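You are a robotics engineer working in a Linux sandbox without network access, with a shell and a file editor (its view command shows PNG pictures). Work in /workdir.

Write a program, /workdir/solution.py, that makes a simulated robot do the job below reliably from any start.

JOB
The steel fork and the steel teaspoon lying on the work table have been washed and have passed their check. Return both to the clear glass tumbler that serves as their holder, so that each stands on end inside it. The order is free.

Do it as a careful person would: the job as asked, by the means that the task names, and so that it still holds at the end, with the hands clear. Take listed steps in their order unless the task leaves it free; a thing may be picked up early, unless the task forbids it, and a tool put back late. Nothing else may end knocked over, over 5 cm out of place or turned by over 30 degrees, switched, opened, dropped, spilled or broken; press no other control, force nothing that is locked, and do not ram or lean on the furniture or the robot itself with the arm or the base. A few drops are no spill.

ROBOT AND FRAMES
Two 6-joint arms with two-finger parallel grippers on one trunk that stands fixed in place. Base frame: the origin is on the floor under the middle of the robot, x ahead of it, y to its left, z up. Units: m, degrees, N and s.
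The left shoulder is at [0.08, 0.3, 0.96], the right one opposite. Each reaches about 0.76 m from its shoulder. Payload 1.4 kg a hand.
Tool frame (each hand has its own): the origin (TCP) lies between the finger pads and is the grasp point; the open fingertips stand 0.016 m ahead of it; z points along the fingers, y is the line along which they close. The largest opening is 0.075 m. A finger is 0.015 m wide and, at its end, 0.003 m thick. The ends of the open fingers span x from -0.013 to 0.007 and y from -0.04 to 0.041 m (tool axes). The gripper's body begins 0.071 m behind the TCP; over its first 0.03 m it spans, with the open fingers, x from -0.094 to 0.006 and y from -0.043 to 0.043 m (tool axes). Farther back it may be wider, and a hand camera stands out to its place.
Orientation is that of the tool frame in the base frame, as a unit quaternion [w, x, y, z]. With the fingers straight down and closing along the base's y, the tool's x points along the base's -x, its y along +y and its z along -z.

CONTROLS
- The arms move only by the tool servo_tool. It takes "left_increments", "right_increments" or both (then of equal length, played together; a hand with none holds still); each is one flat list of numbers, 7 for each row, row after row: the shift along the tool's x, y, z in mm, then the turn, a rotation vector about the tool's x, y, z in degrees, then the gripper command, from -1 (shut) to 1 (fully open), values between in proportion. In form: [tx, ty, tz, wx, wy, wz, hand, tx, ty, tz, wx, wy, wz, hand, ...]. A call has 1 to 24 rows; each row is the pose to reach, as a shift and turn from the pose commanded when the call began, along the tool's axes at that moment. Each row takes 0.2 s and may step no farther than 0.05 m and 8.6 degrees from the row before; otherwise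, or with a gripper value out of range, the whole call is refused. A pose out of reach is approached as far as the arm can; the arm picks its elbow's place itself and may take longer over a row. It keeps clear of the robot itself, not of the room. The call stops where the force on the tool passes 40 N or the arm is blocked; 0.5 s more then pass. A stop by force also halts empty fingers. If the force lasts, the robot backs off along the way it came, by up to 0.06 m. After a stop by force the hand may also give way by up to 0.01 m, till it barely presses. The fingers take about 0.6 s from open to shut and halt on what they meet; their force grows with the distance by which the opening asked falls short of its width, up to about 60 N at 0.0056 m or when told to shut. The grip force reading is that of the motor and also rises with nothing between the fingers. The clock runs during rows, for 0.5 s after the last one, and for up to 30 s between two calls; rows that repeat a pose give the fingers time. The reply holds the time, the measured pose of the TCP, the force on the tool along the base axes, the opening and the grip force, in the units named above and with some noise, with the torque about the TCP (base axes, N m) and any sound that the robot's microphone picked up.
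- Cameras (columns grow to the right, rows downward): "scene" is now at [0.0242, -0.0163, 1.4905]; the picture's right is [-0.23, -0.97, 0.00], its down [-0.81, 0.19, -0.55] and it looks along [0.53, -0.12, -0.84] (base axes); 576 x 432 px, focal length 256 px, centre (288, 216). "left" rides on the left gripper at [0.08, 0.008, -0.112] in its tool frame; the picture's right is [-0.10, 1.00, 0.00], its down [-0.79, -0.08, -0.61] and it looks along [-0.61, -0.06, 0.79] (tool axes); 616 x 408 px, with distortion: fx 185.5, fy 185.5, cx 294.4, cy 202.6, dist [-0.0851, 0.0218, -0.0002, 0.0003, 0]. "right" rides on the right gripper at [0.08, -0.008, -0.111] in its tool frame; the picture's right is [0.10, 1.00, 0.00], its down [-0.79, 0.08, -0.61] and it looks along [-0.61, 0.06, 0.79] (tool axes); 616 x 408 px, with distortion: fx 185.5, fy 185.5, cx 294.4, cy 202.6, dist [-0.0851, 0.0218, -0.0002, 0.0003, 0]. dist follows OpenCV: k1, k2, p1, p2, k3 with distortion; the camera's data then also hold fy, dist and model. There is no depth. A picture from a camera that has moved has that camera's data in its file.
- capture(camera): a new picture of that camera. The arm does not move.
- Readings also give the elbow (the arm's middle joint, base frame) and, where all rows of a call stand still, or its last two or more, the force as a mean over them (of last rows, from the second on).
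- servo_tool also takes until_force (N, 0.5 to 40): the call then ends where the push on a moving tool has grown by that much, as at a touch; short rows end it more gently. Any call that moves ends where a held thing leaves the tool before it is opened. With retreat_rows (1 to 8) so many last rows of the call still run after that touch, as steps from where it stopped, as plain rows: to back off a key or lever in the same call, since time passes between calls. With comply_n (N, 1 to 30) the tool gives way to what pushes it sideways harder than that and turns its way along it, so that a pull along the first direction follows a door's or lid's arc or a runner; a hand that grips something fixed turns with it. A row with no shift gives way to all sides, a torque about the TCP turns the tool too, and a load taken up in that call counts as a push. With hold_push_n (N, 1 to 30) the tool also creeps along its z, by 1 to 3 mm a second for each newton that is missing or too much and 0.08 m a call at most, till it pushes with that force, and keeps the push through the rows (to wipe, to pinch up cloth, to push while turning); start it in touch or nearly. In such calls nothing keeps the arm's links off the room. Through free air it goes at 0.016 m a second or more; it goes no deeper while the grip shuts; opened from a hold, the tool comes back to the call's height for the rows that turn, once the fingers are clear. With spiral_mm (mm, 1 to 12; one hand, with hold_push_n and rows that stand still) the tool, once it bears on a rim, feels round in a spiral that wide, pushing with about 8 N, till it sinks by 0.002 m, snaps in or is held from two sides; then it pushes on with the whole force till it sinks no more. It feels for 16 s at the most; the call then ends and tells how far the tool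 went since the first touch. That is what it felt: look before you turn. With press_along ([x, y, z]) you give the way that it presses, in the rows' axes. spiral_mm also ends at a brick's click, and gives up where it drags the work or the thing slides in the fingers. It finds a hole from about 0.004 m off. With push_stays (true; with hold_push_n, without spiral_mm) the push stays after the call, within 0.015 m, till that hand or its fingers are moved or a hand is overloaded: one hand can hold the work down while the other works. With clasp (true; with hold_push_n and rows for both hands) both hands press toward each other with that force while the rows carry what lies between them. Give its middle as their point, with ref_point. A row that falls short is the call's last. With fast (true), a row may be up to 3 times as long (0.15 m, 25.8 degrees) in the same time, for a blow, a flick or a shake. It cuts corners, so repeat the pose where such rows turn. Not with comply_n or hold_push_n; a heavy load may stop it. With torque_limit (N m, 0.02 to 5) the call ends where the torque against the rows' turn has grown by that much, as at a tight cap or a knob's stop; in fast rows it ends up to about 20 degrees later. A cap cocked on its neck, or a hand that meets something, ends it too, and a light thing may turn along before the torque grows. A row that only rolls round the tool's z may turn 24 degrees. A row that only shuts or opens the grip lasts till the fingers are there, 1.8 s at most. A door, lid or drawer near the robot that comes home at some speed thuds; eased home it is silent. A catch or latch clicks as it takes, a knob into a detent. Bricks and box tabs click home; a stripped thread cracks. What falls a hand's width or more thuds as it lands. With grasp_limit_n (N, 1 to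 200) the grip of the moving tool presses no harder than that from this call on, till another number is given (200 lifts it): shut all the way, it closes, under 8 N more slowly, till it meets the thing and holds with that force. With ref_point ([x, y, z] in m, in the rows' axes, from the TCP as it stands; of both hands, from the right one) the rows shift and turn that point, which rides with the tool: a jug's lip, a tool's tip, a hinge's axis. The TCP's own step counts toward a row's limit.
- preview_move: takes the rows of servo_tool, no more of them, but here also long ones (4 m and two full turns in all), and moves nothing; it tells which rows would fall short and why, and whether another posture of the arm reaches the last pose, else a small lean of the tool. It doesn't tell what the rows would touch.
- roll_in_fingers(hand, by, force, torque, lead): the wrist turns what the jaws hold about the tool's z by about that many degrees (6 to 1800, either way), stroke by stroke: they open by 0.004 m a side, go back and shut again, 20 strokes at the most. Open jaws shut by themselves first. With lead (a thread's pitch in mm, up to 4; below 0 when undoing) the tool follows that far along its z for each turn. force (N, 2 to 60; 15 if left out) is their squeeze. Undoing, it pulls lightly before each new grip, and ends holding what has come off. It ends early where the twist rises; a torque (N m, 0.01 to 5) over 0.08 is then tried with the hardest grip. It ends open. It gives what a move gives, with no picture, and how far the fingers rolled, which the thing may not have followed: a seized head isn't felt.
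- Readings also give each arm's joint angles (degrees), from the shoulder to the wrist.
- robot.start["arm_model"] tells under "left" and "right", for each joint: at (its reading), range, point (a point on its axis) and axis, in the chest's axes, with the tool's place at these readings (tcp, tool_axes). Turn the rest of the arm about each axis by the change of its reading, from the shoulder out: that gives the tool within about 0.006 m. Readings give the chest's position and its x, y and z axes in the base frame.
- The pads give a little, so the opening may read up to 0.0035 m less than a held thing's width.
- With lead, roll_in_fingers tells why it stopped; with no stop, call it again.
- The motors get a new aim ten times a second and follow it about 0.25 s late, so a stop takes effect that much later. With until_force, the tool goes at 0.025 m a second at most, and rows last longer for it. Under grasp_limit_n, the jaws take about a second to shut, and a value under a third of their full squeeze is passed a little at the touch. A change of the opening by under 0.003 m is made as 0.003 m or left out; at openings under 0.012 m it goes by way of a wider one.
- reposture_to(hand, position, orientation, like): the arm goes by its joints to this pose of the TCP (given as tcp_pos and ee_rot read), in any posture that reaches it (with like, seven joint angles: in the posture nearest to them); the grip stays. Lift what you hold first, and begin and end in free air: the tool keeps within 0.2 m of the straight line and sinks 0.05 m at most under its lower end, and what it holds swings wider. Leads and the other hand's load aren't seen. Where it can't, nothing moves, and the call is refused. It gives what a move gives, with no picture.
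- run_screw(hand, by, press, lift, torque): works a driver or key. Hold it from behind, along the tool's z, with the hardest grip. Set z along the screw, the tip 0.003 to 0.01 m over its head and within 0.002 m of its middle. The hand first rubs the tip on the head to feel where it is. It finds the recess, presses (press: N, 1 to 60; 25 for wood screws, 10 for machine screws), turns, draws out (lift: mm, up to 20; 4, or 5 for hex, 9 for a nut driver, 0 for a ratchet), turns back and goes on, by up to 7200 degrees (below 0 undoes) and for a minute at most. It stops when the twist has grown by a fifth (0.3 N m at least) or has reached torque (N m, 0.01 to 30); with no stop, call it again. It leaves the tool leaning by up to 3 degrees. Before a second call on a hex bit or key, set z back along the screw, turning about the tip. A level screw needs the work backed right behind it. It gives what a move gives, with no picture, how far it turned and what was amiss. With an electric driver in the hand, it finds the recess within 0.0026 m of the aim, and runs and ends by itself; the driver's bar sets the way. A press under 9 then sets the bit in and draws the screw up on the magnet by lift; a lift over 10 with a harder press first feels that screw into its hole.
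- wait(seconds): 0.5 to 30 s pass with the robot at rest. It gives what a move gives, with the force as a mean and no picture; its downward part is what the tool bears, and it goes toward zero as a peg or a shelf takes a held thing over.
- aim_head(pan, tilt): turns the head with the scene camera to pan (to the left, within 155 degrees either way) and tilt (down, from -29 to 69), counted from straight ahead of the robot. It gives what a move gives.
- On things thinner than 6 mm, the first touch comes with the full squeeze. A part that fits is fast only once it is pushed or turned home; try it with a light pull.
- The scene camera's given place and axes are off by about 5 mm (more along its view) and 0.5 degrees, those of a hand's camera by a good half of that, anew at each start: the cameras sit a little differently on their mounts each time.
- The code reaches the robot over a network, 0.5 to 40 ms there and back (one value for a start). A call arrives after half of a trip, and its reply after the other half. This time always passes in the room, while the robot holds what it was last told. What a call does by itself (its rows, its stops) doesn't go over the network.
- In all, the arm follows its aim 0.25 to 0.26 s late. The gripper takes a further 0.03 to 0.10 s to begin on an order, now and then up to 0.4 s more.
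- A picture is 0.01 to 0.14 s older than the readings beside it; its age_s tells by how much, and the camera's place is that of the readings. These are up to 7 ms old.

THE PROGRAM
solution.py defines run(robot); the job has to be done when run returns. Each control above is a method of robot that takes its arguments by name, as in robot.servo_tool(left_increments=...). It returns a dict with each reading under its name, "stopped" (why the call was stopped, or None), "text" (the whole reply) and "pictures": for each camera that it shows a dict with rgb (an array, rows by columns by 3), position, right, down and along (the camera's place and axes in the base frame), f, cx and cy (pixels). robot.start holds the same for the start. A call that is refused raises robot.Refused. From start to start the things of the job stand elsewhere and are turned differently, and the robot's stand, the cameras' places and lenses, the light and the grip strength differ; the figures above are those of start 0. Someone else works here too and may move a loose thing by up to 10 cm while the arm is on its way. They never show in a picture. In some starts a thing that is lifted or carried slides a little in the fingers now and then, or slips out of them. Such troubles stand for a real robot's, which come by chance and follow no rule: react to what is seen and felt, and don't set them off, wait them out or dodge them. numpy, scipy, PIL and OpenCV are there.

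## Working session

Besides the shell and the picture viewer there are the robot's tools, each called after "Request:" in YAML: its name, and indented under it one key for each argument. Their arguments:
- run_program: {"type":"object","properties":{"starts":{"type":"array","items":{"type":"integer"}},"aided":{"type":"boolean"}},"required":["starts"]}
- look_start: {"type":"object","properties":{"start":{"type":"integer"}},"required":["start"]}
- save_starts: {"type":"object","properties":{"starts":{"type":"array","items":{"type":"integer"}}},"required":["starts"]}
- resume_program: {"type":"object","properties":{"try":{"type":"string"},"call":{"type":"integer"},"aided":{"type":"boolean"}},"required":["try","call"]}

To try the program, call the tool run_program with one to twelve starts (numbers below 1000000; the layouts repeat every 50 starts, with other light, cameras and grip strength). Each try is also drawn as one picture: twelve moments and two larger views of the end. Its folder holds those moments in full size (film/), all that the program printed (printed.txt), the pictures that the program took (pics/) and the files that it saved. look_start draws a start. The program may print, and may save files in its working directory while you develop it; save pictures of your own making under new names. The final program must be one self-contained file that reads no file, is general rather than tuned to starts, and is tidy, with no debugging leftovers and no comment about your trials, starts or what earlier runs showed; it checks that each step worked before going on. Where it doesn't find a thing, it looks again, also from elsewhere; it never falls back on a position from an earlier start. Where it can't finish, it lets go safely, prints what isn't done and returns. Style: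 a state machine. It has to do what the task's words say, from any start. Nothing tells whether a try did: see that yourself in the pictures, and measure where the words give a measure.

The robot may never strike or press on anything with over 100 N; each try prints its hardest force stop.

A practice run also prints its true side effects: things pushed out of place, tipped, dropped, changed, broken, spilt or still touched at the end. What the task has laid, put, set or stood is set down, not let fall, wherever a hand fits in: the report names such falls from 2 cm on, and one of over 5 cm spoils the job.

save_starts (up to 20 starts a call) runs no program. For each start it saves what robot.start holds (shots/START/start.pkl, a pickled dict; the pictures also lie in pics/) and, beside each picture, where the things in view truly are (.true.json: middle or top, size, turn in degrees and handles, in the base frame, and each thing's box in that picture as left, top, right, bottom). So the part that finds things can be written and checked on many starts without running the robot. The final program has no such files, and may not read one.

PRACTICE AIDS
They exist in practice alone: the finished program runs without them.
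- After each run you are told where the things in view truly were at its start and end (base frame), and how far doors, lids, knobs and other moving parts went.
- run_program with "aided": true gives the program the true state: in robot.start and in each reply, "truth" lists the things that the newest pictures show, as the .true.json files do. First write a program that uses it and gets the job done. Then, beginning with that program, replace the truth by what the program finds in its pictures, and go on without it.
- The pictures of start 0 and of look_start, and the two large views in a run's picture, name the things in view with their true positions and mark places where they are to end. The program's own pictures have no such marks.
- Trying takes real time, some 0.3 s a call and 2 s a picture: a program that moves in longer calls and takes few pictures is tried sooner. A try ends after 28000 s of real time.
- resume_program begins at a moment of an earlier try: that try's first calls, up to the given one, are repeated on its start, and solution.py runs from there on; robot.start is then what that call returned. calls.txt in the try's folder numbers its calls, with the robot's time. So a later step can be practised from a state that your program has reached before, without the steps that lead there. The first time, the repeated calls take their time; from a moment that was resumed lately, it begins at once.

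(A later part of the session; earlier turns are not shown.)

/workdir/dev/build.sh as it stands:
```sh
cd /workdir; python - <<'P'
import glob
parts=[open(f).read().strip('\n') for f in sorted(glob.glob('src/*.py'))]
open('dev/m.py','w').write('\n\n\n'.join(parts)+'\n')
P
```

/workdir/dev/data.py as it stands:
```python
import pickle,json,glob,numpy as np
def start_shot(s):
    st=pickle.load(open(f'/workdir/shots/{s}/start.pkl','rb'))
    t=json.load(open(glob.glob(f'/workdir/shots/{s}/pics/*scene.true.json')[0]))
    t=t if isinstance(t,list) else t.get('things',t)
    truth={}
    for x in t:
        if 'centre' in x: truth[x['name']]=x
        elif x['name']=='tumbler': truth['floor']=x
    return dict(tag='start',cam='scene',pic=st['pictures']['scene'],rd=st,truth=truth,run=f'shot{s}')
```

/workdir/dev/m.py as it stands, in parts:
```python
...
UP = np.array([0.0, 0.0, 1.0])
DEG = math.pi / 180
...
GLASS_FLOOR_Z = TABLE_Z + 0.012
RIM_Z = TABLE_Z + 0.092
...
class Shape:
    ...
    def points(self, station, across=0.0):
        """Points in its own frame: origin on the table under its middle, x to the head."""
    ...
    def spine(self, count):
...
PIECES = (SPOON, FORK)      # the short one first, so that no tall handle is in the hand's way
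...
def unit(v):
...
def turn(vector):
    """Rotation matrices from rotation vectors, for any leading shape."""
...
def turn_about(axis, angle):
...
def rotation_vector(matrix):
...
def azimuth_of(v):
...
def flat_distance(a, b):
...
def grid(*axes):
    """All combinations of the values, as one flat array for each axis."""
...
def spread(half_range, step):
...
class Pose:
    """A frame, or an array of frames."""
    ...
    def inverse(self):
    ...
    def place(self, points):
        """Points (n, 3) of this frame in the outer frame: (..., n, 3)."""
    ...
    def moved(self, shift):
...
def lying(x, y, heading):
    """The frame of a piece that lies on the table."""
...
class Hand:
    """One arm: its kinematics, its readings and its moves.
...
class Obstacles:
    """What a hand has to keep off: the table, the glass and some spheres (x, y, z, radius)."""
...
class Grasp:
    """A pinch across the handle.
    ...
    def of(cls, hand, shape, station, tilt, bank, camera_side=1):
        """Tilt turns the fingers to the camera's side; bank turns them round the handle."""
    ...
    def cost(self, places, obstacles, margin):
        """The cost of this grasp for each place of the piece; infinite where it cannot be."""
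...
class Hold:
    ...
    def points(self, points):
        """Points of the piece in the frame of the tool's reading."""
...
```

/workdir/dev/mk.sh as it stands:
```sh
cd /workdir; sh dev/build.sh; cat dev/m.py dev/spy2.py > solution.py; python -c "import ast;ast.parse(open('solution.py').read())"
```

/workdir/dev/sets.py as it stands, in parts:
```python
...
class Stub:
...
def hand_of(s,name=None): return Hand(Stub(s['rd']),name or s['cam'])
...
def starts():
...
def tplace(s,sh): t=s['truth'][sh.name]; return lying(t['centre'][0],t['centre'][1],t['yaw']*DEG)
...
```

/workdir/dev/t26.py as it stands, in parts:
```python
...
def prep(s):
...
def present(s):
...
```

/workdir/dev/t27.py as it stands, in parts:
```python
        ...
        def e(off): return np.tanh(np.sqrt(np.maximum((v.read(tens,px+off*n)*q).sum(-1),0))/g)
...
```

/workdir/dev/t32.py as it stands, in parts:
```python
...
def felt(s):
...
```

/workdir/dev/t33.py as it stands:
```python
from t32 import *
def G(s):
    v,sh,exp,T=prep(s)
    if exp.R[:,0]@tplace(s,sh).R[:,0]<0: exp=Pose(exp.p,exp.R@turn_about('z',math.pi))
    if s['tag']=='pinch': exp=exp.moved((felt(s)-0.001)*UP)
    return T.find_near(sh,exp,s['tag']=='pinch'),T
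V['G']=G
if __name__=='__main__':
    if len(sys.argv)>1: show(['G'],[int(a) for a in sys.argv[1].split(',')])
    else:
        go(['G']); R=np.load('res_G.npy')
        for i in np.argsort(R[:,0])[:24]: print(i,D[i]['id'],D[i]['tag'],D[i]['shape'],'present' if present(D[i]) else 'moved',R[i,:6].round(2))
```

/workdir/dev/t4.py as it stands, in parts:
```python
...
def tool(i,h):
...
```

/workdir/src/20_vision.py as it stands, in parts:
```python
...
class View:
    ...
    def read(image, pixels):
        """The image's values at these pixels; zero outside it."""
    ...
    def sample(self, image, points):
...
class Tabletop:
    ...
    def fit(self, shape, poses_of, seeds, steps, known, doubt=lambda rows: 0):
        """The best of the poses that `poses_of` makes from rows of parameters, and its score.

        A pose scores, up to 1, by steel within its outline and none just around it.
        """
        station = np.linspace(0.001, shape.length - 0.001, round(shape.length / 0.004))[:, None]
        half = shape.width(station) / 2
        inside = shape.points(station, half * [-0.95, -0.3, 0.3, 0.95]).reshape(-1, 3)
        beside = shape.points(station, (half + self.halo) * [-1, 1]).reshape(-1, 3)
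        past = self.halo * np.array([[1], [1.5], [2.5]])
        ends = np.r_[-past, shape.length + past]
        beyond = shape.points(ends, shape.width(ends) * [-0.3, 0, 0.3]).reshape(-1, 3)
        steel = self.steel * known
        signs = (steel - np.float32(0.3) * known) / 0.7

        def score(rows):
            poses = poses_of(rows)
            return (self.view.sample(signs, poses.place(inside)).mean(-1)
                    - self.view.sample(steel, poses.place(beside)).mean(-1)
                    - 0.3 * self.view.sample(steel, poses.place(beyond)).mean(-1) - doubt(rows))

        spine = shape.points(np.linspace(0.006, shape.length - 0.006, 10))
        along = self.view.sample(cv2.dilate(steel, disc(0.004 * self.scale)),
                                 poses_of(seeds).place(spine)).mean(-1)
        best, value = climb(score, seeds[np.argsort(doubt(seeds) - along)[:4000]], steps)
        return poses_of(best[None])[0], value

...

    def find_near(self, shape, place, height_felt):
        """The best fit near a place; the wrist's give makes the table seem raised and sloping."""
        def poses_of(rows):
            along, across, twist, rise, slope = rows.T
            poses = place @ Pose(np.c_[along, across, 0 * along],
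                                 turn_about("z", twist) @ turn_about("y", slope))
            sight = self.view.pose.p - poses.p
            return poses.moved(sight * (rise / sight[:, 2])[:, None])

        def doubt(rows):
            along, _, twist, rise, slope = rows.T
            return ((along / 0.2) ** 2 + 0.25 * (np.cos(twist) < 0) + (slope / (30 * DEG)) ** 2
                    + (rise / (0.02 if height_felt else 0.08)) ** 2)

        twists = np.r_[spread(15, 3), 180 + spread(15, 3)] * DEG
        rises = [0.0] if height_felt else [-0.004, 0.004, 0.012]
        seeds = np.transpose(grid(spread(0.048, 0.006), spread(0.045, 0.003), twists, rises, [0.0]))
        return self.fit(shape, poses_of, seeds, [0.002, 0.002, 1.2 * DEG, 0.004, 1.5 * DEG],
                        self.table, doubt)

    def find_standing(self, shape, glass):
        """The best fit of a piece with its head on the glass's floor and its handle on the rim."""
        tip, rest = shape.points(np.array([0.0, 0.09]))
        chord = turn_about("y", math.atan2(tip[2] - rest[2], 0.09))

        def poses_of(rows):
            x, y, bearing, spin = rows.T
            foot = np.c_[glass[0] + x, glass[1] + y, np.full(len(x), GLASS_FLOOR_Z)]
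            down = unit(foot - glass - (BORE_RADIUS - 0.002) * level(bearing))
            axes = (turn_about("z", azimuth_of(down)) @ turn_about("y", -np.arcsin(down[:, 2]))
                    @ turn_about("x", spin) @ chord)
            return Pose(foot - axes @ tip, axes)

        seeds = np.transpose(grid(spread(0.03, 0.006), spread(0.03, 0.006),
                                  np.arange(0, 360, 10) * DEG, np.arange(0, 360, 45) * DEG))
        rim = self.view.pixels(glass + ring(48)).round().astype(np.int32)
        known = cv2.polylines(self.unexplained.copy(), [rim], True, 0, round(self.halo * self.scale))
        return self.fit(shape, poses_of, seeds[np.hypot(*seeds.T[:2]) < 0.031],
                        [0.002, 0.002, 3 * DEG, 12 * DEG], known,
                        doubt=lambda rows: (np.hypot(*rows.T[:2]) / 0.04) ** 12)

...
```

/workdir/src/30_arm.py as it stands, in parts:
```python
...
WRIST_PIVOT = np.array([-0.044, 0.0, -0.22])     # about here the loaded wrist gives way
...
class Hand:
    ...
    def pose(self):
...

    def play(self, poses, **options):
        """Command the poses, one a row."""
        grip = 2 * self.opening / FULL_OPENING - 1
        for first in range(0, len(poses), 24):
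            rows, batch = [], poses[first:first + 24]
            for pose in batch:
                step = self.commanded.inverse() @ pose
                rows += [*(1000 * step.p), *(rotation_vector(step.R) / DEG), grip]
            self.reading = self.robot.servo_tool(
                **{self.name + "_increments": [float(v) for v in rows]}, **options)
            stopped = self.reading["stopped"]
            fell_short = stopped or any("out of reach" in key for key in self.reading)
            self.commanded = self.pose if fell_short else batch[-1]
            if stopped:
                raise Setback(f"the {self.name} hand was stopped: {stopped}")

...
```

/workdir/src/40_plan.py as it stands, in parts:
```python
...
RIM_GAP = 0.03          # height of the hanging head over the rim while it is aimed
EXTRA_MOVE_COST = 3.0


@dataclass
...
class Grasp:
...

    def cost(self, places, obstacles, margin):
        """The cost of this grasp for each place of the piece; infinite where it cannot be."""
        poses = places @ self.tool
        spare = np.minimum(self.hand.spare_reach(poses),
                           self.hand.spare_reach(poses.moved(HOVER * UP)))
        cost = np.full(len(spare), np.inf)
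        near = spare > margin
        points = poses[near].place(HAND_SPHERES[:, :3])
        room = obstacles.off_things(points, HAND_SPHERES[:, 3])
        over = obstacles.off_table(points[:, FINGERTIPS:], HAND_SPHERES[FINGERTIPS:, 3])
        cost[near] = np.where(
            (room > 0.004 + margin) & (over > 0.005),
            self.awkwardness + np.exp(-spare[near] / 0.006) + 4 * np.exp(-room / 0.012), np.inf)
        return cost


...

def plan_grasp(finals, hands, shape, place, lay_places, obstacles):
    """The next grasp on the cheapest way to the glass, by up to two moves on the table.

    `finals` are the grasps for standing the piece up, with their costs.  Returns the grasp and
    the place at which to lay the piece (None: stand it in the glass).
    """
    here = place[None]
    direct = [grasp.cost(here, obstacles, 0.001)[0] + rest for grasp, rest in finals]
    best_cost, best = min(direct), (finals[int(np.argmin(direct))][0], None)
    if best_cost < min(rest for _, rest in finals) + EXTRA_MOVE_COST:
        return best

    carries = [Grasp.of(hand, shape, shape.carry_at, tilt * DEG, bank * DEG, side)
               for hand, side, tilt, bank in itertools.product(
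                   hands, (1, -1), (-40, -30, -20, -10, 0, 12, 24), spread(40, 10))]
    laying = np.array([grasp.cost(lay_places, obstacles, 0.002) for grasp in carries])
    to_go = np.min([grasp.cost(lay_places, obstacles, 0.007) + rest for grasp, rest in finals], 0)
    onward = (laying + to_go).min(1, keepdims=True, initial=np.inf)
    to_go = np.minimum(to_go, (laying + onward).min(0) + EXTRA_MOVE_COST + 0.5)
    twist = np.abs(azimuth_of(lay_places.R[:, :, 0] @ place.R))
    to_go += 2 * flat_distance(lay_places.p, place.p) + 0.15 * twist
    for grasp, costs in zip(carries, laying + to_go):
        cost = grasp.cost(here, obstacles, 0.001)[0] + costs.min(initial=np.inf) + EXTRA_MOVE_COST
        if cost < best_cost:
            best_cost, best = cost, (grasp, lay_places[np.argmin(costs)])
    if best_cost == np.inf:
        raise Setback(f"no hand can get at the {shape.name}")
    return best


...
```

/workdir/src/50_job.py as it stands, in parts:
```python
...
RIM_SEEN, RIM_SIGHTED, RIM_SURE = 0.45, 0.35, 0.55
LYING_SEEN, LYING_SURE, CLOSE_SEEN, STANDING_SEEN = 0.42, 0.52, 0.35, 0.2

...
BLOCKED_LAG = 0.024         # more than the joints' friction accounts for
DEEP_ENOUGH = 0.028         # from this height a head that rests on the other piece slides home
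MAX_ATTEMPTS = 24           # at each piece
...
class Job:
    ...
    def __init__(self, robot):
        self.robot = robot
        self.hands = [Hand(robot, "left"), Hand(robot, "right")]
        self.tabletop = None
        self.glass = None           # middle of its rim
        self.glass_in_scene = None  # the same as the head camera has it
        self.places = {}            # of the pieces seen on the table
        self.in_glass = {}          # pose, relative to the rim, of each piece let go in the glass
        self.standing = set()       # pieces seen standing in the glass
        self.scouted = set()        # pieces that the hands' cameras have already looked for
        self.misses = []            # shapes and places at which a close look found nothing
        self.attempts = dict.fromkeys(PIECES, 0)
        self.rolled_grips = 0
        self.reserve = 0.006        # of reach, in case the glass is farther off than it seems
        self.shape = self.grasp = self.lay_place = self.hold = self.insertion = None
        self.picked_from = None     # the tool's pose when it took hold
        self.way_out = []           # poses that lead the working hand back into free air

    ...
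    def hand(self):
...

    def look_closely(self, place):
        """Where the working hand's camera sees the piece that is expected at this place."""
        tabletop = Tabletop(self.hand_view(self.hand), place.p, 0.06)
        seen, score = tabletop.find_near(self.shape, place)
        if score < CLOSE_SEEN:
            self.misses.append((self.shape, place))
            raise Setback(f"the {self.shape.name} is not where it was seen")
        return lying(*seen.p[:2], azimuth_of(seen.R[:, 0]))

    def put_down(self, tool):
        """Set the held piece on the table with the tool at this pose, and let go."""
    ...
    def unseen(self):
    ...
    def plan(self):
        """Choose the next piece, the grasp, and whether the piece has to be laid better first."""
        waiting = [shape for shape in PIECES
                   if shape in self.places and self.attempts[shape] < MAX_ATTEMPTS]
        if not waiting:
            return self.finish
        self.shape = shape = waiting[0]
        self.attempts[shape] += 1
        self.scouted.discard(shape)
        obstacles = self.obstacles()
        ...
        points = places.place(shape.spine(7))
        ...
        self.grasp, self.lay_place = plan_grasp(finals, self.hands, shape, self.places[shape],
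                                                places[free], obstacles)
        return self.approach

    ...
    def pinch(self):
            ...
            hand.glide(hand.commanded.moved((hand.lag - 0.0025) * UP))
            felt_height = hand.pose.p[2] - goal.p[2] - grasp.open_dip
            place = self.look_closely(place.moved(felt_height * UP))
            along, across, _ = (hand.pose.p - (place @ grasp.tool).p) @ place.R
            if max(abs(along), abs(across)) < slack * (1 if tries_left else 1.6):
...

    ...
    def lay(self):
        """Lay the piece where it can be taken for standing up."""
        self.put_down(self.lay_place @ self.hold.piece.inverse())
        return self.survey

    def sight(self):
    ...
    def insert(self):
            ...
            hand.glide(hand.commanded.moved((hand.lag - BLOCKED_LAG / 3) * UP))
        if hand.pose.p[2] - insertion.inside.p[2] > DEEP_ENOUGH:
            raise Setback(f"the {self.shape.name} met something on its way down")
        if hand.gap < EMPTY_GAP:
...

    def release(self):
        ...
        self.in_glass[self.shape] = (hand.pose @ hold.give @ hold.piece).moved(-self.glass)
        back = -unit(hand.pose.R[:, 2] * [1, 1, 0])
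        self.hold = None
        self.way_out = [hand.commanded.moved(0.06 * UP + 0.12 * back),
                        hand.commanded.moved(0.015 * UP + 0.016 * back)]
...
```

View /workdir/dev/v.png

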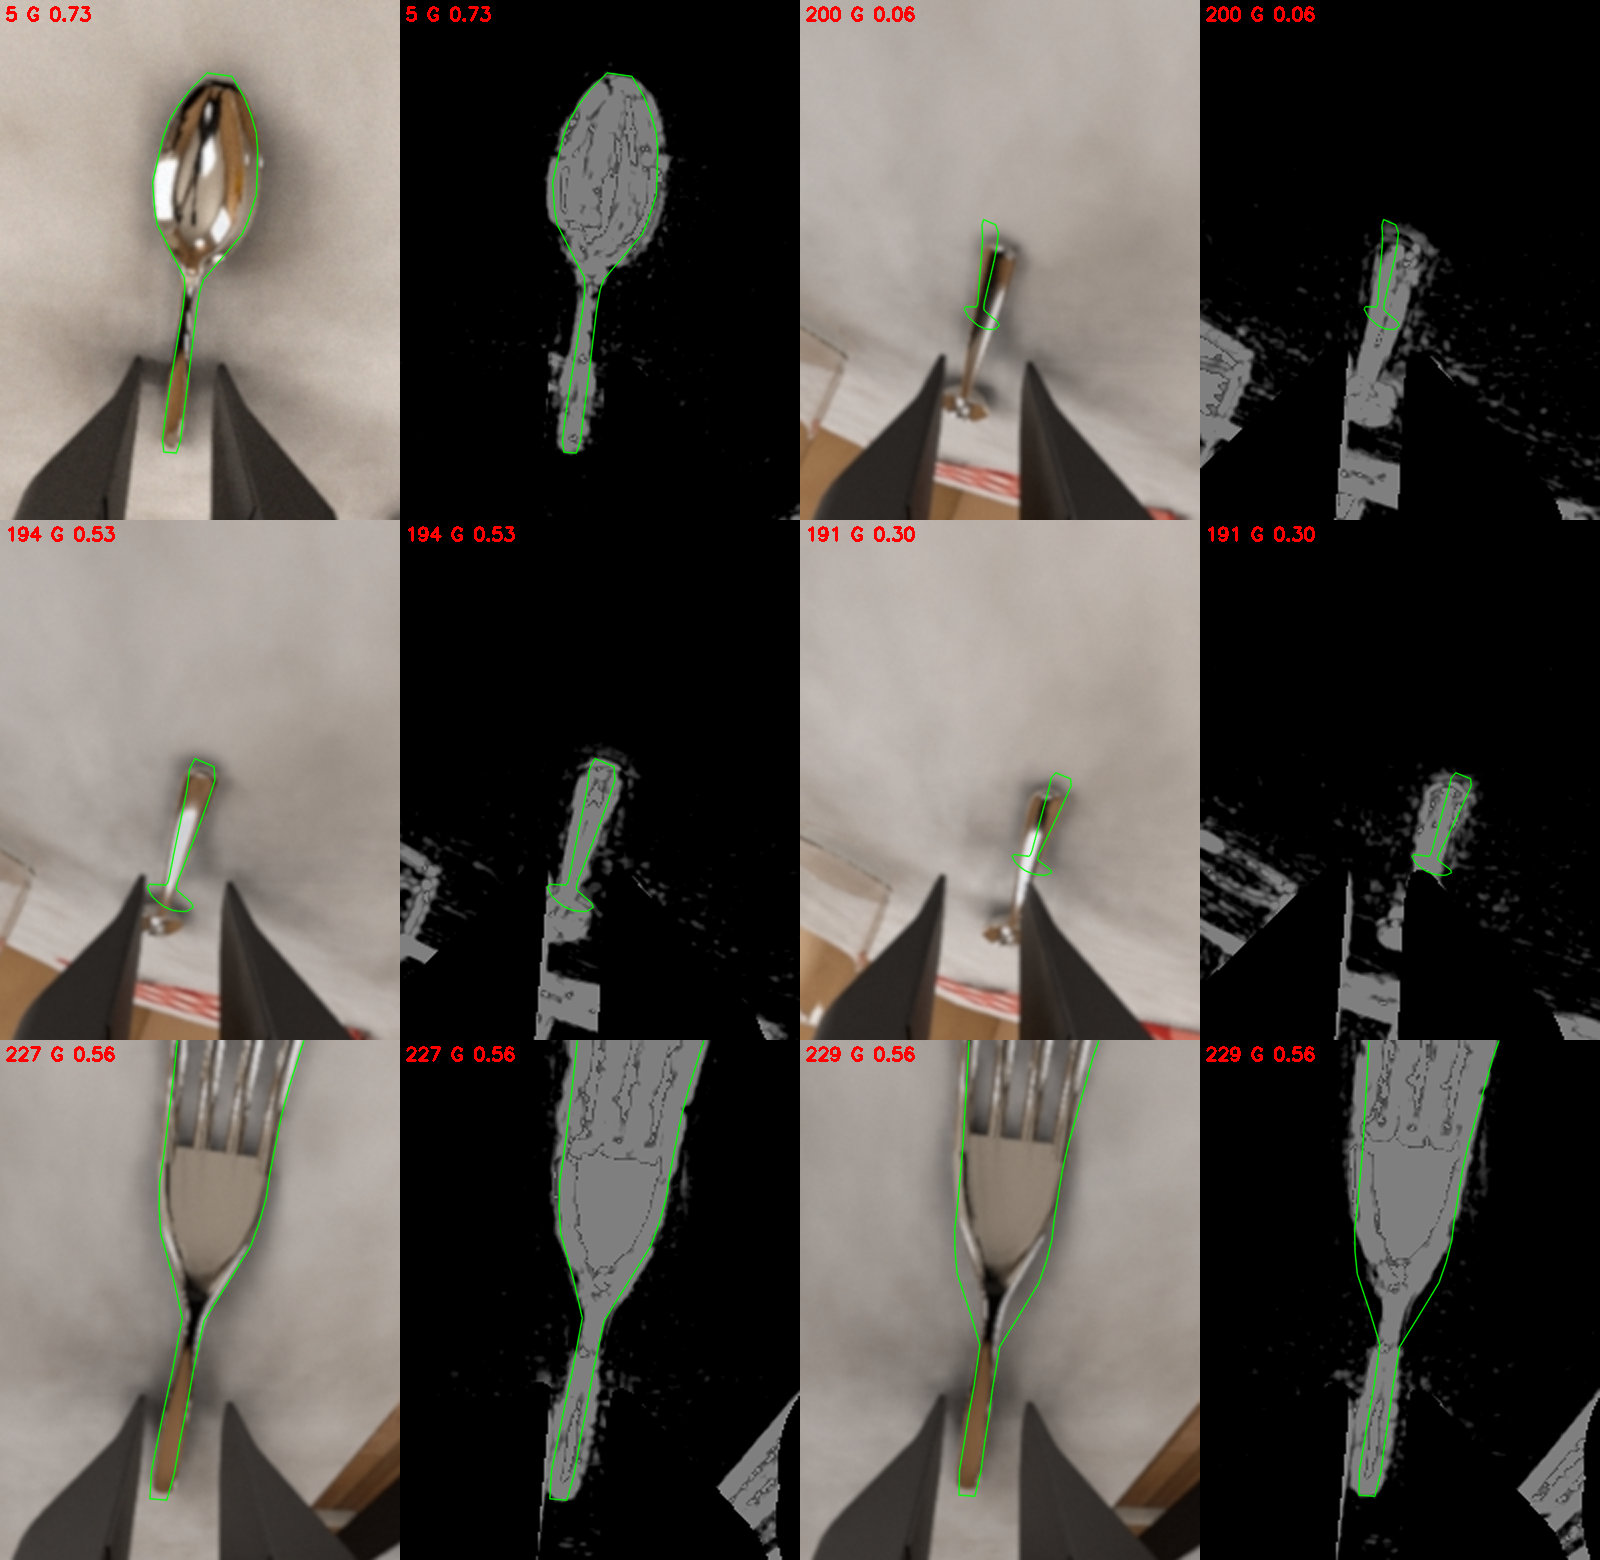

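```bash
cd /workdir && sed -n '76,79p' runs/019_start65/calls_log.txt | cut -c1-120; python - <<'P'
import pickle,glob,numpy as np
out=[]
for run in sorted(glob.glob('runs/01[89]*')):
    L=[e for e in pickle.load(open(run+'/log.pkl','rb')) if e[0]!='mark']
    for i in range(1,len(L)):
        k,kw,r=L[i]
        if k=='capture' and kw['camera']!='scene':
            c=kw['camera']; p=L[i-1][2]
            if run.endswith('65') and i==79: print(list(r),{a:b for a,b in r['pictures'][c].items() if a!='rgb'})
            from scipy.spatial.transform import Rotation
            w,x,y,z=p[c+'_ee_rot']; R=Rotation.from_quat([x,y,z,w]).as_matrix()
            cam=R.T@(np.array(r['pictures'][c]['position'])-p[c+'_tcp_pos'])
            out.append((run[-10:],i,c,cam,r['pictures'][c].get('age_s')))
import collections
by=collections.defaultdict(list)
for o in out: by[o[0],o[2]].append(o[3])
d=[(round(1000*np.linalg.norm(o[3]-np.median(by[o[0],o[2]],0)),1),o[0],o[1],o[4]) for o in out]
print(len(d),np.percentile([x[0] for x in d],[50,90,97])); print(sorted(d)[-14:])
P
```

```text
76 right 13 147.1 [0.6554, -0.0348, 0.9488] [-13.1, -7.1, -4.1] 0.0299 0.1 None [] [('f', [0.427, 0.056, 0.911], -72.0, 
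77 capture {'camera': 'right'}
78 right 13 152.2 [0.6528, -0.0406, 0.975] [-10.1, -4.2, -1.3] 0.0299 0.0 None [] [('f', [0.427, 0.056, 0.911], -72.0, 0
79 capture {'camera': 'right'}
['stopped', 'text', 'taken', 'truth', 'pictures'] {'position': array([ 0.5608, -0.1393,  0.9995]), 'right': array([-0.7149,  0.5503, -0.4315]), 'down': array([-0.2333,  0.3939,  0.889 ]), 'along': array([ 0.6592,  0.7362, -0.1533]), 'f': 185.5, 'cx': 294.4, 'cy': 202.6, 'fy': 185.5, 'dist': array([-0.0851,  0.0218, -0.0002,  0.0003,  0.    ]), 'model': 'radial', 'age_s': 0.032}
212 [0.4  1.39 1.7 ]
[(np.float64(1.5), '18_start58', 83, 0.018), (np.float64(1.5), '18_start80', 8, 0.05), (np.float64(1.5), '19_start61', 55, 0.034), (np.float64(1.5), '19_start63', 21, 0.045), (np.float64(1.5), '19_start65', 150, 0.034), (np.float64(1.6), '19_start51', 103, 0.087), (np.float64(1.7), '18_start86', 78, 0.132), (np.float64(1.7), '19_start63', 67, 0.03), (np.float64(1.8), '18_start55', 34, 0.071), (np.float64(1.8), '19_start52', 51, 0.04), (np.float64(1.8), '19_start56', 22, 0.023), (np.float64(2.1), '18_start86', 34, 0.128), (np.float64(2.3), '18_start86', 39, 0.119), (np.float64(2.6), '19_start52', 22, 0.036)]
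```

```bash
cd /workdir && python - <<'P'
s=open('src/20_vision.py').read()
old=s[s.index("        signs = (steel - np.float32(0.3)"):s.index("        spine = shape.points(np.linspace(0.006")]
new='''        signs = np.dstack([(steel - np.float32(0.3) * known) / 0.7, np.ones_like(steel)])

        def score(rows):
            poses = poses_of(rows)
            filled, in_picture = self.view.sample(signs, poses.place(inside)).mean(-2).T
            spilt = (self.view.sample(steel, poses.place(beside)).mean(-1)
                     + 0.3 * self.view.sample(steel, poses.place(beyond)).mean(-1))
            return (filled - spilt) / np.maximum(in_picture, 0.7) - doubt(rows)

'''
s=s.replace(old,new).replace("[-0.004, 0.004, 0.012]","[-0.004, 0.005, 0.015, 0.027]")
open('src/20_vision.py','w').write(s)
P
sh dev/build.sh; cd dev; time python t33.py | grep -v moved; python - <<'P'
from t33 import *
R=np.load('res_G.npy'); P=np.array([present(s) for s in D])
pairs=[(i-1,i) for i in range(1,len(D)) if D[i]['tag']=='pinch' and P[i] and D[i-1]['run']==D[i]['run'] and P[i-1]]
for sh in SH:
    d=np.array([R[j,1]-R[i,1] for i,j in pairs if D[j]['shape']==sh]); print(sh,len(d),d.mean().round(1),d.std().round(1))
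for i,j in sorted(pairs,key=lambda p:-abs(R[p[0],1]-R[p[1],1]))[:12]: print(i,j,D[j]['id'],D[j]['shape'],R[i,[0,1,2,3,5]].round(1),R[j,[0,1,2,3,5]].round(1))
P
```

```text
G flips 0 score [0.06 0.53 0.62 0.8 ] |along| [3.7, 12.0, 87.1] pair d [[1.9, 7.8, 24.0], [1.2, 3.0, 4.7], [0.8, 2.6, 10.9]] pitch [-7.1, -2.2, 1.5, 4.1, 8.2] tip h [-5.9, -1.1, 0.9, 2.7, 6.3] felt [-2.5, -1.3, 1.1, 11.8, 15.3] absent [-0.12 -0.07 -0.02  0.07  0.1   0.15  0.18  0.18  0.23  0.34  0.4   0.59]
200 019s65:20 approach teaspoon present [  0.06  87.06 -19.2   -9.     4.4    4.5 ]
191 019s65:9 approach teaspoon present [ 0.3  47.7   2.53 -8.    3.85  8.25]
203 019s65:24 approach teaspoon present [ 0.41 22.65 -0.36 17.    4.32 -0.75]
198 019s65:18 approach teaspoon present [ 0.46 14.34  5.13 -8.    0.8   2.62]
211 019s65:33 pinch teaspoon present [ 0.53 -6.81  3.6  14.26  2.22  1.5 ]
194 019s65:13 approach teaspoon present [ 0.53 22.82  1.65 14.    6.7  -0.38]
201 019s65:22 approach teaspoon present [ 0.53  6.9   5.57 -3.    2.82  5.25]
225 019s65:52 pinch fork present [  0.54 -27.06  -1.08   5.34   3.72   3.38]
207 019s65:29 pinch teaspoon present [  0.56 -13.78   5.9   12.68   3.72   4.87]
204 019s65:26 approach teaspoon present [ 0.57 11.44  5.68 -6.    3.42  3.37]
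165 019s62:6 approach teaspoon present [ 0.57 -0.93 -3.61  0.   -2.17  0.75]
212 019s65:34 pinch teaspoon present [ 0.57  1.38  5.36 15.32  3.42 -6.  ]
fork 55 -0.5 3.7
teaspoon 53 -1.4 5.5
206 207 019s65:29 teaspoon [ 0.6 10.3  2.1  4.  -0.4] [  0.6 -13.8   5.9  12.7   4.9]
195 196 019s65:15 teaspoon [ 0.7  3.1  7.7  5.  -4.9] [  0.6 -11.1   7.1  12.    6. ]
189 190 019s65:7 teaspoon [ 0.6  3.5  5.4 14.3 -6. ] [  0.6 -10.2   9.7  12.3   2.6]
210 211 019s65:33 teaspoon [ 0.6  5.9  6.9  7.  -0.8] [ 0.5 -6.8  3.6 14.3  1.5]
228 229 019s65:58 fork [  0.8 -12.   -0.3  10.    5.2] [  0.6 -23.3  -0.2   5.7   4.1]
59 60 015s86:2 teaspoon [ 0.6  1.8 13.1 12.  -6. ] [ 0.7 -9.4  8.4 11.9  3.4]
163 164 019s62:4 teaspoon [  0.8 -11.    3.7   2.    3. ] [ 0.7 -0.5  1.4  4.8  2.6]
188 189 019s65:6 teaspoon [ 0.6 13.1  2.1  2.  -1.1] [ 0.6  3.5  5.4 14.3 -6. ]
211 212 019s65:34 teaspoon [ 0.5 -6.8  3.6 14.3  1.5] [ 0.6  1.4  5.4 15.3 -6. ]
116 117 019s51:15 fork [ 0.9 -1.6 -6.3 -2.  -0. ] [ 0.9  6.6 -3.4 -0.3  0.8]
218 219 019s65:45 fork [  0.8 -12.9   1.6  12.    5.6] [  0.7 -21.    1.    6.4   4.9]
8 9 014s50:15 fork [ 0.9  5.2 -1.2  4.   1.5] [ 0.8 -2.5 -0.3 -0.3  2.2]
real	1m49.844s
user	3m13.354s
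sys	0m20.481s
```

```bash
cd /workdir/dev && cat > t34.py <<'P'
from t33 import *
import m
keep={}
oldclimb=m.climb
def spy(score,seeds,steps,climbers=12):
    keep.update(score=score,seeds=seeds,steps=steps); r=oldclimb(score,seeds,steps,climbers); keep['best']=r; return r
m.climb=spy
for i in (200,191,203,225,229,219,207):
    G(D[i]); sc=keep['score']; print(i,'found',keep['best'][0]*[1000,1000,1/DEG,1000,1/DEG],keep['best'][1].round(2),'seed along',np.percentile(keep['seeds'][:,0],[5,50,95]))
    seeds=np.transpose(grid(spread(0.036,0.006),spread(0.021,0.0015),spread(9,3)*DEG,np.arange(-0.008,0.04,0.008),spread(6,3)*DEG))
    b,v=oldclimb(sc,seeds,keep['steps'],30); print('   brute',b*[1000,1000,1/DEG,1000,1/DEG],v.round(2))
    if i>210:
        pr=[]
        for a in spread(0.02,0.004):
            s2=seeds[np.abs(seeds[:,0])<1e-9].copy(); s2[:,0]=b[0]+a; st=list(keep['steps']); st[0]=0; pr.append(oldclimb(sc,s2,st,6)[1])
        print('   profile',np.round(pr,2))
P
python t34.py
```

```text
200 found [ 58.  -24.    1.2  -9.    4.5] 0.06 seed along [-0.012  0.03   0.048]
   brute [ 43.5 -14.5  -1.5   7.    0. ] 0.05
191 found [32.5  11.    3.6  -8.    8.25] 0.3 seed along [-0.024  0.018  0.048]
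   brute [35.5   12.     4.8   -5.     8.625] 0.31
203 found [ 53.   -10.5   -0.6   17.    -0.75] 0.41 seed along [-0.024  0.024  0.048]
   brute [ 45.5 -11.5  -1.5  15.    0. ] 0.41
225 found [-5.5    1.     1.8    1.     3.375] 0.54 seed along [-0.048 -0.006  0.042]
   brute [9.5   0.5   1.2   1.    7.125] 0.63
   profile [0.52 0.53 0.54 0.58 0.63 0.63 0.61 0.53 0.47 0.41 0.36]
229 found [-4.     0.     1.2    0.     4.125] 0.62 seed along [-0.048 -0.006  0.042]
   brute [ 4. -1.  0.  1.  6.] 0.67
   profile [0.55 0.58 0.6  0.62 0.65 0.67 0.67 0.64 0.55 0.47 0.41]
219 found [-3.     0.5   -0.6    0.     4.875] 0.69 seed along [-0.048 -0.006  0.042]
   brute [ 0.5    0.5   -0.3    1.     5.625] 0.71
   profile [0.59 0.62 0.63 0.65 0.69 0.71 0.68 0.62 0.59 0.53 0.48]
207 found [-15.      3.5    -0.6     0.      4.875] 0.56 seed along [-0.042  0.012  0.048]
   brute [ 2.   1.  -2.1  2.  -6. ] 0.6
```

```bash
cd /workdir && python - <<'P'
s=open('src/20_vision.py').read()
old=s[s.index("    def find_near("):s.index("    def find_standing(")]
new='''    def find_near(self, shape, place, height_felt):
        """The best fit near a place; the wrist's give makes the table seem raised and sloping."""
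        def poses_of(rows):
            twist, slope = rows[:, 3:].T
            return place @ Pose(rows[:, :3], turn_about("z", twist) @ turn_about("y", slope))

        def doubt(rows):
            along, _, rise, twist, slope = rows.T
            return ((along / 0.15) ** 2 + (rise / (0.02 if height_felt else 0.08)) ** 2
                    + 0.25 * (np.cos(twist) < 0) + (slope / (30 * DEG)) ** 2)

        if height_felt:
            seeds = grid(spread(0.024, 0.004), spread(0.016, 0.002), [0.0],
                         spread(8, 2) * DEG, spread(6, 3) * DEG)
        else:
            seeds = grid(spread(0.042, 0.007), spread(0.042, 0.003), [-0.003, 0.004, 0.012, 0.022],
                         np.r_[spread(12, 3), 180 + spread(12, 3)] * DEG, [0.0])
        return self.fit(shape, poses_of, np.transpose(seeds),
                        [0.003, 0.0015, 0.003, 1.2 * DEG, 1.5 * DEG], self.table, doubt)

'''
s=s.replace(old,new).replace("climbers=12","climbers=16")
open('src/20_vision.py','w').write(s)
P
sh dev/build.sh; cd dev; cat > t35.py <<'P'
from t33 import *
R=np.load('res_G.npy'); P=np.array([present(s) for s in D])
pairs=[(i-1,i) for i in range(1,len(D)) if D[i]['tag']=='pinch' and P[i] and D[i-1]['run']==D[i]['run'] and P[i-1]]
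for sh in SH:
    d=np.array([R[j,1]-R[i,1] for i,j in pairs if D[j]['shape']==sh]); print(sh,len(d),d.mean().round(1),d.std().round(1))
for i,j in sorted(pairs,key=lambda p:-abs(R[p[0],1]-R[p[1],1]))[:8]: print(i,j,D[j]['id'],D[j]['shape'],R[i,[0,1,2,3,5]].round(1),R[j,[0,1,2,3,5]].round(1))
P
time python t33.py | tail -n 25; python t35.py
```

```text
G flips 0 score [0.25 0.55 0.63 0.8 ] |along| [3.5, 10.8, 29.4] pair d [[1.9, 6.5, 14.0], [1.2, 2.7, 5.9], [0.9, 2.6, 11.6]] pitch [-6.8, -3.5, 1.1, 4.1, 7.1] tip h [-5.6, -1.4, 0.7, 2.8, 6.5] felt [-2.5, -1.3, 1.1, 11.8, 15.3] absent [-0.15 -0.02  0.03  0.06  0.12  0.16  0.2   0.32  0.47  0.56  0.61  0.63]
80 018s58:4 approach teaspoon moved [ -0.15 -83.49  88.46   9.75   8.02  -1.12]
185 019s65:1 approach teaspoon moved [ -0.02 -44.46  11.16   8.25  12.35   2.62]
162 019s62:1 approach teaspoon moved [  0.03 -15.   106.39   3.25   2.85  -1.12]
119 019s52:1 approach teaspoon moved [ 0.06 16.1   2.34  1.5  -7.95 -2.25]
33 015s55:11 approach fork moved [  0.12  70.9  -20.86  14.5  -13.5    0.75]
173 019s63:1 approach teaspoon moved [ 0.16 31.03 -5.38 -3.   -2.7  -0.75]
152 019s61:1 approach teaspoon moved [ 0.2  13.61 -7.48  7.   -3.   -2.25]
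200 019s65:20 approach teaspoon present [ 0.25 29.38 -5.79 32.5   4.1   3.  ]
191 019s65:9 approach teaspoon present [ 0.26 22.12 -0.85 17.25  2.65  4.5 ]
44 015s70:1 approach teaspoon moved [  0.32 -16.48  19.89  23.5   -1.2   -2.62]
230 019s66:1 approach teaspoon moved [ 0.47 22.4   2.51 18.25 -1.03 -2.62]
198 019s65:18 approach teaspoon present [ 0.48  5.28  5.68 -5.    2.6   7.13]
203 019s65:24 approach teaspoon present [ 0.48 13.64  0.75 25.    3.72 -1.5 ]
209 019s65:31 approach teaspoon moved [  0.51 -20.66   3.93  28.     1.32  -1.5 ]
201 019s65:22 approach teaspoon present [ 0.54  6.95  5.99 -2.75  2.82  4.88]
137 019s59:4 approach teaspoon moved [ 0.56 20.67  1.78 17.25  3.12 -1.87]
204 019s65:26 approach teaspoon present [ 0.57  9.95  6.   -5.    3.12  3.75]
165 019s62:6 approach teaspoon present [ 0.57 -0.93 -3.49 -0.5  -2.47  1.12]
212 019s65:34 pinch teaspoon present [ 0.58  1.56  5.7  15.32  4.42 -6.  ]
194 019s65:13 approach teaspoon present [ 0.58 21.17  1.07 14.5   7.   -0.  ]
197 019s65:16 pinch teaspoon present [ 0.58  4.59  4.99 12.46 -1.2  -5.62]
217 019s65:43 approach fork moved [  0.58 -10.19   1.83  12.75  -1.58   0.38]
192 019s65:11 approach teaspoon present [ 0.59 10.81  6.68 -3.75  6.7   2.25]
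186 019s65:3 approach teaspoon present [ 0.6  14.49  8.14 -6.5   5.    3.75]
fork 55 -0.6 3.5
teaspoon 53 -0.6 4.5
196 197 019s65:16 teaspoon [ 0.6 -9.4  7.1 11.5  6. ] [ 0.6  4.6  5.  12.5 -5.6]
195 196 019s65:15 teaspoon [ 0.7  4.3  7.4  4.5 -4.9] [ 0.6 -9.4  7.1 11.5  6. ]
188 189 019s65:6 teaspoon [ 0.6 13.5  2.   1.8 -1.1] [ 0.6  1.1  3.8 15.8 -5.3]
207 208 019s65:30 teaspoon [ 0.6 -3.4  5.  14.9 -5.6] [  0.6 -15.1   7.2  12.5   4.1]
189 190 019s65:7 teaspoon [ 0.6  1.1  3.8 15.8 -5.3] [  0.6 -10.5   9.7  12.3   2.6]
116 117 019s51:15 fork [ 0.9 -1.5 -6.2 -2.2 -0. ] [ 0.9  7.9 -3.6 -0.5  1.1]
163 164 019s62:4 teaspoon [ 0.8 -9.7  3.8  3.   2.6] [ 0.7 -0.7  1.5  4.6  2.6]
117 118 019s51:16 fork [ 0.9  7.9 -3.6 -0.5  1.1] [ 0.7  0.4 -5.4 -1.9  0.4]
real	2m6.324s
user	3m46.061s
sys	0m20.882s
```

```bash
cd /workdir/dev && cat > t36.py <<'P'
from sets import *
import pickle
st=pickle.load(open('/workdir/shots/0/start.pkl','rb'))
hands=[Hand(Stub(st),n) for n in('left','right')]
def cover(shape,tilts,banks,stations,glass=None):
    ob=Obstacles(glass,[])
    G=[Grasp.of(h,shape,s,t*DEG,b*DEG,side) for h in hands for s in stations for side in(1,-1) for t in tilts for b in banks]
    xs=np.arange(0.56,0.76,0.02); ys=np.arange(0,0.31,0.1); H=np.arange(0,360,10)*DEG
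    pl=lying(*grid(ys*0+1,xs,H)); y,x,h=grid(ys,xs,H); pl=lying(x,y,h)
    ok=np.min([g.cost(pl,ob,0.001) for g in G],0)<np.inf
    print(shape.name,'x',xs.round(2)); print((ok.reshape(len(ys),len(xs),-1).mean(-1)*100).round())
for sh in PIECES:
    cover(sh,(-40,-30,-20,-10,0,12,24),spread(40,10),[sh.carry_at])
    cover(sh,(-50,-40,-30,-20,-10,0,12,24),spread(50,10),[sh.carry_at,sh.stand_at])
P
python t36.py; cd ..; python - <<'P'
import re,glob,ast,numpy as np
# where pieces were moved to by someone else
for f in sorted(glob.glob('runs/01[4-9]*/calls_log.txt')):
    last={}
    for l in open(f):
        w=l.split()
        for n,c in re.findall(r"\('([ft])', (\[[^\]]*\])",l):
            c=np.array(ast.literal_eval(c)); m=re.search(r"\] (0\.\d+) ",l)
            if n in last and c[2]<0.915 and last[n][2]<0.915 and np.linalg.norm(c-last[n])>0.03: print(f[5:16],w[0],n,last[n][:2],'->',c[:2],round(np.linalg.norm(c-last[n]),3))
            last[n]=c
P
```

```text
teaspoon x [0.56 0.58 0.6  0.62 0.64 0.66 0.68 0.7  0.72 0.74]
[[100. 100. 100. 100. 100.  42.   0.   0.   0.   0.]
 [100. 100. 100. 100. 100.  86.  61.  22.   0.   0.]
 [100. 100. 100. 100. 100. 100.  92.  72.  28.   0.]
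 [100. 100. 100. 100. 100. 100.  97.  72.  50.   6.]]
teaspoon x [0.56 0.58 0.6  0.62 0.64 0.66 0.68 0.7  0.72 0.74]
[[100. 100. 100. 100. 100.  78.  42.  19.   0.   0.]
 [100. 100. 100. 100. 100.  89.  81.  53.  28.  11.]
 [100. 100. 100. 100. 100. 100.  94.  83.  61.  31.]
 [100. 100. 100. 100. 100. 100. 100.  83.  72.  31.]]
fork x [0.56 0.58 0.6  0.62 0.64 0.66 0.68 0.7  0.72 0.74]
[[100. 100. 100. 100. 100.  28.   0.   0.   0.   0.]
 [100. 100. 100. 100. 100.  86.  64.  17.   0.   0.]
 [100. 100. 100. 100. 100. 100.  92.  69.  28.   0.]
 [100. 100. 100. 100. 100. 100. 100.  72.  50.   0.]]
fork x [0.56 0.58 0.6  0.62 0.64 0.66 0.68 0.7  0.72 0.74]
[[100. 100. 100. 100. 100.  83.  42.  31.   0.   0.]
 [100. 100. 100. 100. 100.  89.  81.  56.  28.  11.]
 [100. 100. 100. 100. 100. 100.  94.  83.  64.  31.]
 [100. 100. 100. 100. 100. 100. 100.  83.  72.  31.]]
014_start50 7 t [ 0.413 -0.211] -> [ 0.44  -0.254] 0.051
014_start50 9 t [ 0.44  -0.254] -> [ 0.461 -0.286] 0.038
014_start57 7 t [ 0.573 -0.238] -> [ 0.555 -0.285] 0.05
015_start55 69 f [0.442 0.03 ] -> [0.454 0.112] 0.083
015_start70 7 t [ 0.466 -0.061] -> [ 0.476 -0.122] 0.062
015_start70 9 t [ 0.476 -0.122] -> [ 0.482 -0.161] 0.039
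018_start58 32 t [ 0.503 -0.156] -> [ 0.44  -0.182] 0.068
019_start51 38 f [0.469 0.033] -> [0.552 0.06 ] 0.087
019_start52 5 t [ 0.374 -0.078] -> [ 0.355 -0.155] 0.079
019_start56 5 t [ 0.4   -0.217] -> [ 0.335 -0.228] 0.066
019_start59 27 t [ 0.46  -0.121] -> [ 0.474 -0.202] 0.082
019_start61 5 t [ 0.398 -0.055] -> [ 0.443 -0.142] 0.098
019_start62 7 t [ 0.509 -0.023] -> [0.594 0.004] 0.089
019_start63 5 t [0.525 0.004] -> [0.517 0.075] 0.071
019_start65 7 t [ 0.595 -0.109] -> [ 0.645 -0.04 ] 0.085
019_start66 7 t [ 0.438 -0.217] -> [ 0.465 -0.281] 0.069
```

```bash
cd /workdir/dev && cat > t37.py <<'P'
from sets import *
st=pickle.load(open('/workdir/shots/0/start.pkl','rb'))
hands=[Hand(Stub(st),n) for n in('left','right')]
rng=np.random.default_rng(0); S=starts()
def test(sh,tilts,banks,stations,name):
    G=[Grasp.of(h,sh,s,t*DEG,b*DEG,side) for h in hands for s in stations for side in(1,-1) for t in tilts for b in banks]
    bad=[];n=0;rng=np.random.default_rng(0)
    for s in S:
        tp=tplace(s,sh); g=np.r_[s['truth']['floor']['top'][:2],RIM_Z]
        a=rng.uniform(0,math.tau,60); d=rng.uniform(0.05,0.1,60)
        pl=lying(tp.p[0]+0.006+d*np.cos(a),tp.p[1]+d*np.sin(a),azimuth_of(tp.R[:,0]))
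        pl=pl[flat_distance(pl.place(sh.spine(9)),g).min(-1)>0.06]; n+=len(pl.p)
        ok=np.min([k.cost(pl,Obstacles(g,[]),0.001) for k in G],0)<np.inf
        bad+=[(p[:2].round(2).tolist(),round(azimuth_of(R[:,0])/DEG),round(float(flat_distance(p,g)),2)) for p,R in zip(pl.p[~ok],pl.R[~ok])]
    print(sh.name,name,len(bad),n,bad[::max(1,len(bad)//8)])
for sh in PIECES:
    test(sh,(-40,-30,-20,-10,0,12,24),spread(40,10),[sh.carry_at],'now')
    test(sh,(-50,-40,-30,-20,-10,0,12,24),spread(50,10),[sh.carry_at],'steeper')
    test(sh,(-50,-40,-30,-20,-10,0,12,24),spread(50,10),[sh.carry_at-0.014,sh.carry_at,sh.stand_at],'more')
P
python t37.py
```

```text
teaspoon now 36 2880 [([0.69, -0.06], 42, 0.08), ([0.7, 0.02], -79, 0.17), ([0.67, -0.03], -79, 0.22), ([0.64, -0.05], -79, 0.23), ([0.66, -0.01], -79, 0.19), ([0.72, -0.0], -79, 0.2), ([0.67, -0.05], -165, 0.12), ([0.66, -0.12], -165, 0.18), ([0.65, -0.06], -165, 0.14)]
teaspoon steeper 20 2880 [([0.7, 0.03], -79, 0.17), ([0.72, 0.07], -79, 0.14), ([0.7, 0.03], -79, 0.16), ([0.69, 0.05], -79, 0.14), ([0.67, -0.02], -79, 0.2), ([0.65, -0.05], -79, 0.24), ([0.67, -0.03], -79, 0.22), ([0.72, 0.0], -79, 0.2), ([0.71, 0.01], -79, 0.19), ([0.65, -0.01], -79, 0.19)]
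teaspoon more 18 2880 [([0.7, 0.03], -79, 0.17), ([0.72, 0.07], -79, 0.14), ([0.7, 0.03], -79, 0.16), ([0.69, 0.05], -79, 0.14), ([0.67, -0.02], -79, 0.2), ([0.67, -0.03], -79, 0.22), ([0.72, 0.0], -79, 0.2), ([0.71, 0.01], -79, 0.19), ([0.65, -0.01], -79, 0.19)]
fork now 4 2965 [([0.7, 0.38], -76, 0.43), ([0.71, 0.36], -76, 0.41), ([0.7, 0.38], -76, 0.42), ([0.71, 0.34], -76, 0.39)]
fork steeper 4 2965 [([0.7, 0.38], -76, 0.43), ([0.71, 0.36], -76, 0.41), ([0.7, 0.38], -76, 0.42), ([0.71, 0.34], -76, 0.39)]
fork more 4 2965 [([0.7, 0.38], -76, 0.43), ([0.71, 0.36], -76, 0.41), ([0.7, 0.38], -76, 0.42), ([0.71, 0.34], -76, 0.39)]
```

```bash
cd /workdir && python - <<'P'
s=open('src/40_plan.py').read()
s=s.replace('''    def cost(self, places, obstacles, margin):
        """The cost of this grasp''','''    def likeness(self, other):
        """1 for the same grasp, falling to 0 for quite another."""
        angle = np.linalg.norm(rotation_vector(self.tool.R.T @ other.tool.R))
        alike = self.hand is other.hand and self.station == other.station
        return alike * math.exp(-(angle / (10 * DEG)) ** 2)

    def cost(self, places, obstacles, margin):
        """The cost of this grasp''')
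s=s.replace('''def plan_grasp(finals, hands, shape, place, lay_places, obstacles):
    """The next grasp on the cheapest way to the glass, by up to two moves on the table.

    `finals` are the grasps for standing the piece up, with their costs.  Returns the grasp and
    the place at which to lay the piece (None: stand it in the glass).
    """
    here = place[None]
    direct = [grasp.cost(here, obstacles, 0.001)[0] + rest for grasp, rest in finals]
''','''def plan_grasp(finals, hands, shape, place, lay_places, obstacles, failed):
    """The next grasp on the cheapest way to the glass, by up to two moves on the table.

    `finals` are the grasps for standing the piece up, with their costs; grasps like those that
    have `failed` cost more.  Returns the grasp and the place at which to lay the piece (None:
    stand it in the glass).
    """
    def cost_here(grasp):
        return (grasp.cost(place[None], obstacles, 0.001)[0]
                + FAILURE_COST * sum(map(grasp.likeness, failed)))

    direct = [cost_here(grasp) + rest for grasp, rest in finals]
''')
s=s.replace("cost = grasp.cost(here, obstacles, 0.001)[0] + costs.min(initial=np.inf) + EXTRA_MOVE_COST","cost = cost_here(grasp) + costs.min(initial=np.inf) + EXTRA_MOVE_COST")
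s=s.replace("EXTRA_MOVE_COST = 3.0\n","EXTRA_MOVE_COST = 3.0\nFAILURE_COST = 0.8\n")
s=s.replace("(-40, -30, -20, -10, 0, 12, 24), spread(40, 10))","(-40, -30, -20, -10, 0, 12, 24), spread(50, 10))")
open('src/40_plan.py','w').write(s)

s=open('src/50_job.py').read()
s=s.replace('''        self.attempts = dict.fromkeys(PIECES, 0)
''','''        self.attempts = dict.fromkeys(PIECES, 0)
        self.fruitless = []         # grasps begun since a piece was last laid or stood
''')
s=s.replace('''    def look_closely(self, place):''','''    def look_closely(self, place, height_felt=False):''')
s=s.replace("tabletop.find_near(self.shape, place)","tabletop.find_near(self.shape, place, height_felt)")
s=s.replace('''        if not waiting:
            return self.finish
''','''        if not waiting:
            look_again = self.misses and self.unseen()
            self.misses = []
            return self.survey if look_again else self.finish
''')
s=s.replace('''                                                places[free], obstacles)
''','''                                                places[free], obstacles, self.fruitless[1:])
        self.fruitless.append(self.grasp)
''')
s=s.replace('''            felt_height = hand.pose.p[2] - goal.p[2] - grasp.open_dip
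            place = self.look_closely(place.moved(felt_height * UP))
''','''            felt_height = hand.pose.p[2] - goal.p[2] - grasp.open_dip
            place = self.look_closely(hand.seeming(place, felt_height), height_felt=True)
''')
s=s.replace('''        self.put_down(self.lay_place @ self.hold.piece.inverse())
''','''        self.put_down(self.lay_place @ self.hold.piece.inverse())
        self.fruitless = []
''')
s=s.replace('''        back = -unit(hand.pose.R[:, 2] * [1, 1, 0])
        self.hold = None
''','''        back = -unit(hand.pose.R[:, 2] * [1, 1, 0])
        self.hold, self.fruitless = None, []
''')
s=s.replace('''        if hand.pose.p[2] - insertion.inside.p[2] > DEEP_ENOUGH:
''','''        tip = hand.pose.place(self.hold.points(self.shape.spine(1)))[0]
        if tip[2] - GLASS_FLOOR_Z > DEEP_ENOUGH:
''')
s=s.replace("DEEP_ENOUGH = 0.028 ","DEEP_ENOUGH = 0.034 ").replace("CLOSE_SEEN, STANDING_SEEN = 0.42, 0.52, 0.35, 0.2","CLOSE_SEEN, STANDING_SEEN = 0.42, 0.52, 0.4, 0.2")
open('src/50_job.py','w').write(s)

s=open('src/30_arm.py').read()
s=s.replace('''    def play(self, poses''','''    def seeming(self, place, felt_height):
        """A place as the readings have it, if the hand meets the table too high as it droops."""
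        lever = -self.pose.R @ WRIST_PIVOT * [1, 1, 0]
        droop = turn(np.cross(lever, UP) * felt_height / (lever @ lever + 0.06 ** 2))
        return Pose(place.p + felt_height * UP, droop @ place.R)

    def play(self, poses''')
open('src/30_arm.py','w').write(s)
P
sh dev/mk.sh; cd dev; python - <<'P'
import t33
from t33 import *
def H(s):
    v,sh,exp,T=prep(s)
    if exp.R[:,0]@tplace(s,sh).R[:,0]<0: exp=Pose(exp.p,exp.R@turn_about('z',math.pi))
    exp=hand_of(s).seeming(exp,felt(s)-0.001)
    return T.find_near(sh,exp,True),T
V['H']=H
for i in (189,190,196,197,207,208,211,212,60,164,225,229): print(i,D[i]['tag'],t30.job(('H',i)).round(1))
P
```

```text
189 pinch [ 0.7  0.3  5.1 14.4  4.3 -6.7  1.6 -3.7 15.3]
190 pinch [  0.6   8.8  10.2  12.1   5.2  -7.8   5.3 -29.2  13.3]
196 pinch [  0.6   3.6   4.1  13.1   0.2  -5.5   2.3 -12.4  14. ]
197 pinch [  0.6   4.9   4.1  11.1  -1.7  -5.9   5.7 -36.7  12.7]
207 pinch [ 0.6 -1.   4.6 14.   2.  -6.2  0.9 -9.3 13.7]
208 pinch [  0.6   1.9   5.9  15.4   4.4  -6.2   2.8 -34.   14.3]
211 pinch [  0.7   4.2   6.   15.1   3.6  -6.3   1.8 -12.8  15.3]
212 pinch [  0.6   5.    5.4  14.    4.7  -6.8   2.4 -23.3  13.3]
60 pinch [  0.7   1.6   9.1  11.9  -0.5  -6.9   3.2 -14.   12.9]
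164 pinch [0.7 0.5 1.5 4.8 1.9 2.6 3.2 2.5 7.8]
225 pinch [  0.6 -16.3  -0.9   4.9   3.2   5.9  -2.2 -31.7   5.3]
229 pinch [  0.7 -11.   -0.3   6.1   3.4   7.2  -3.4 -34.5   6.7]
```

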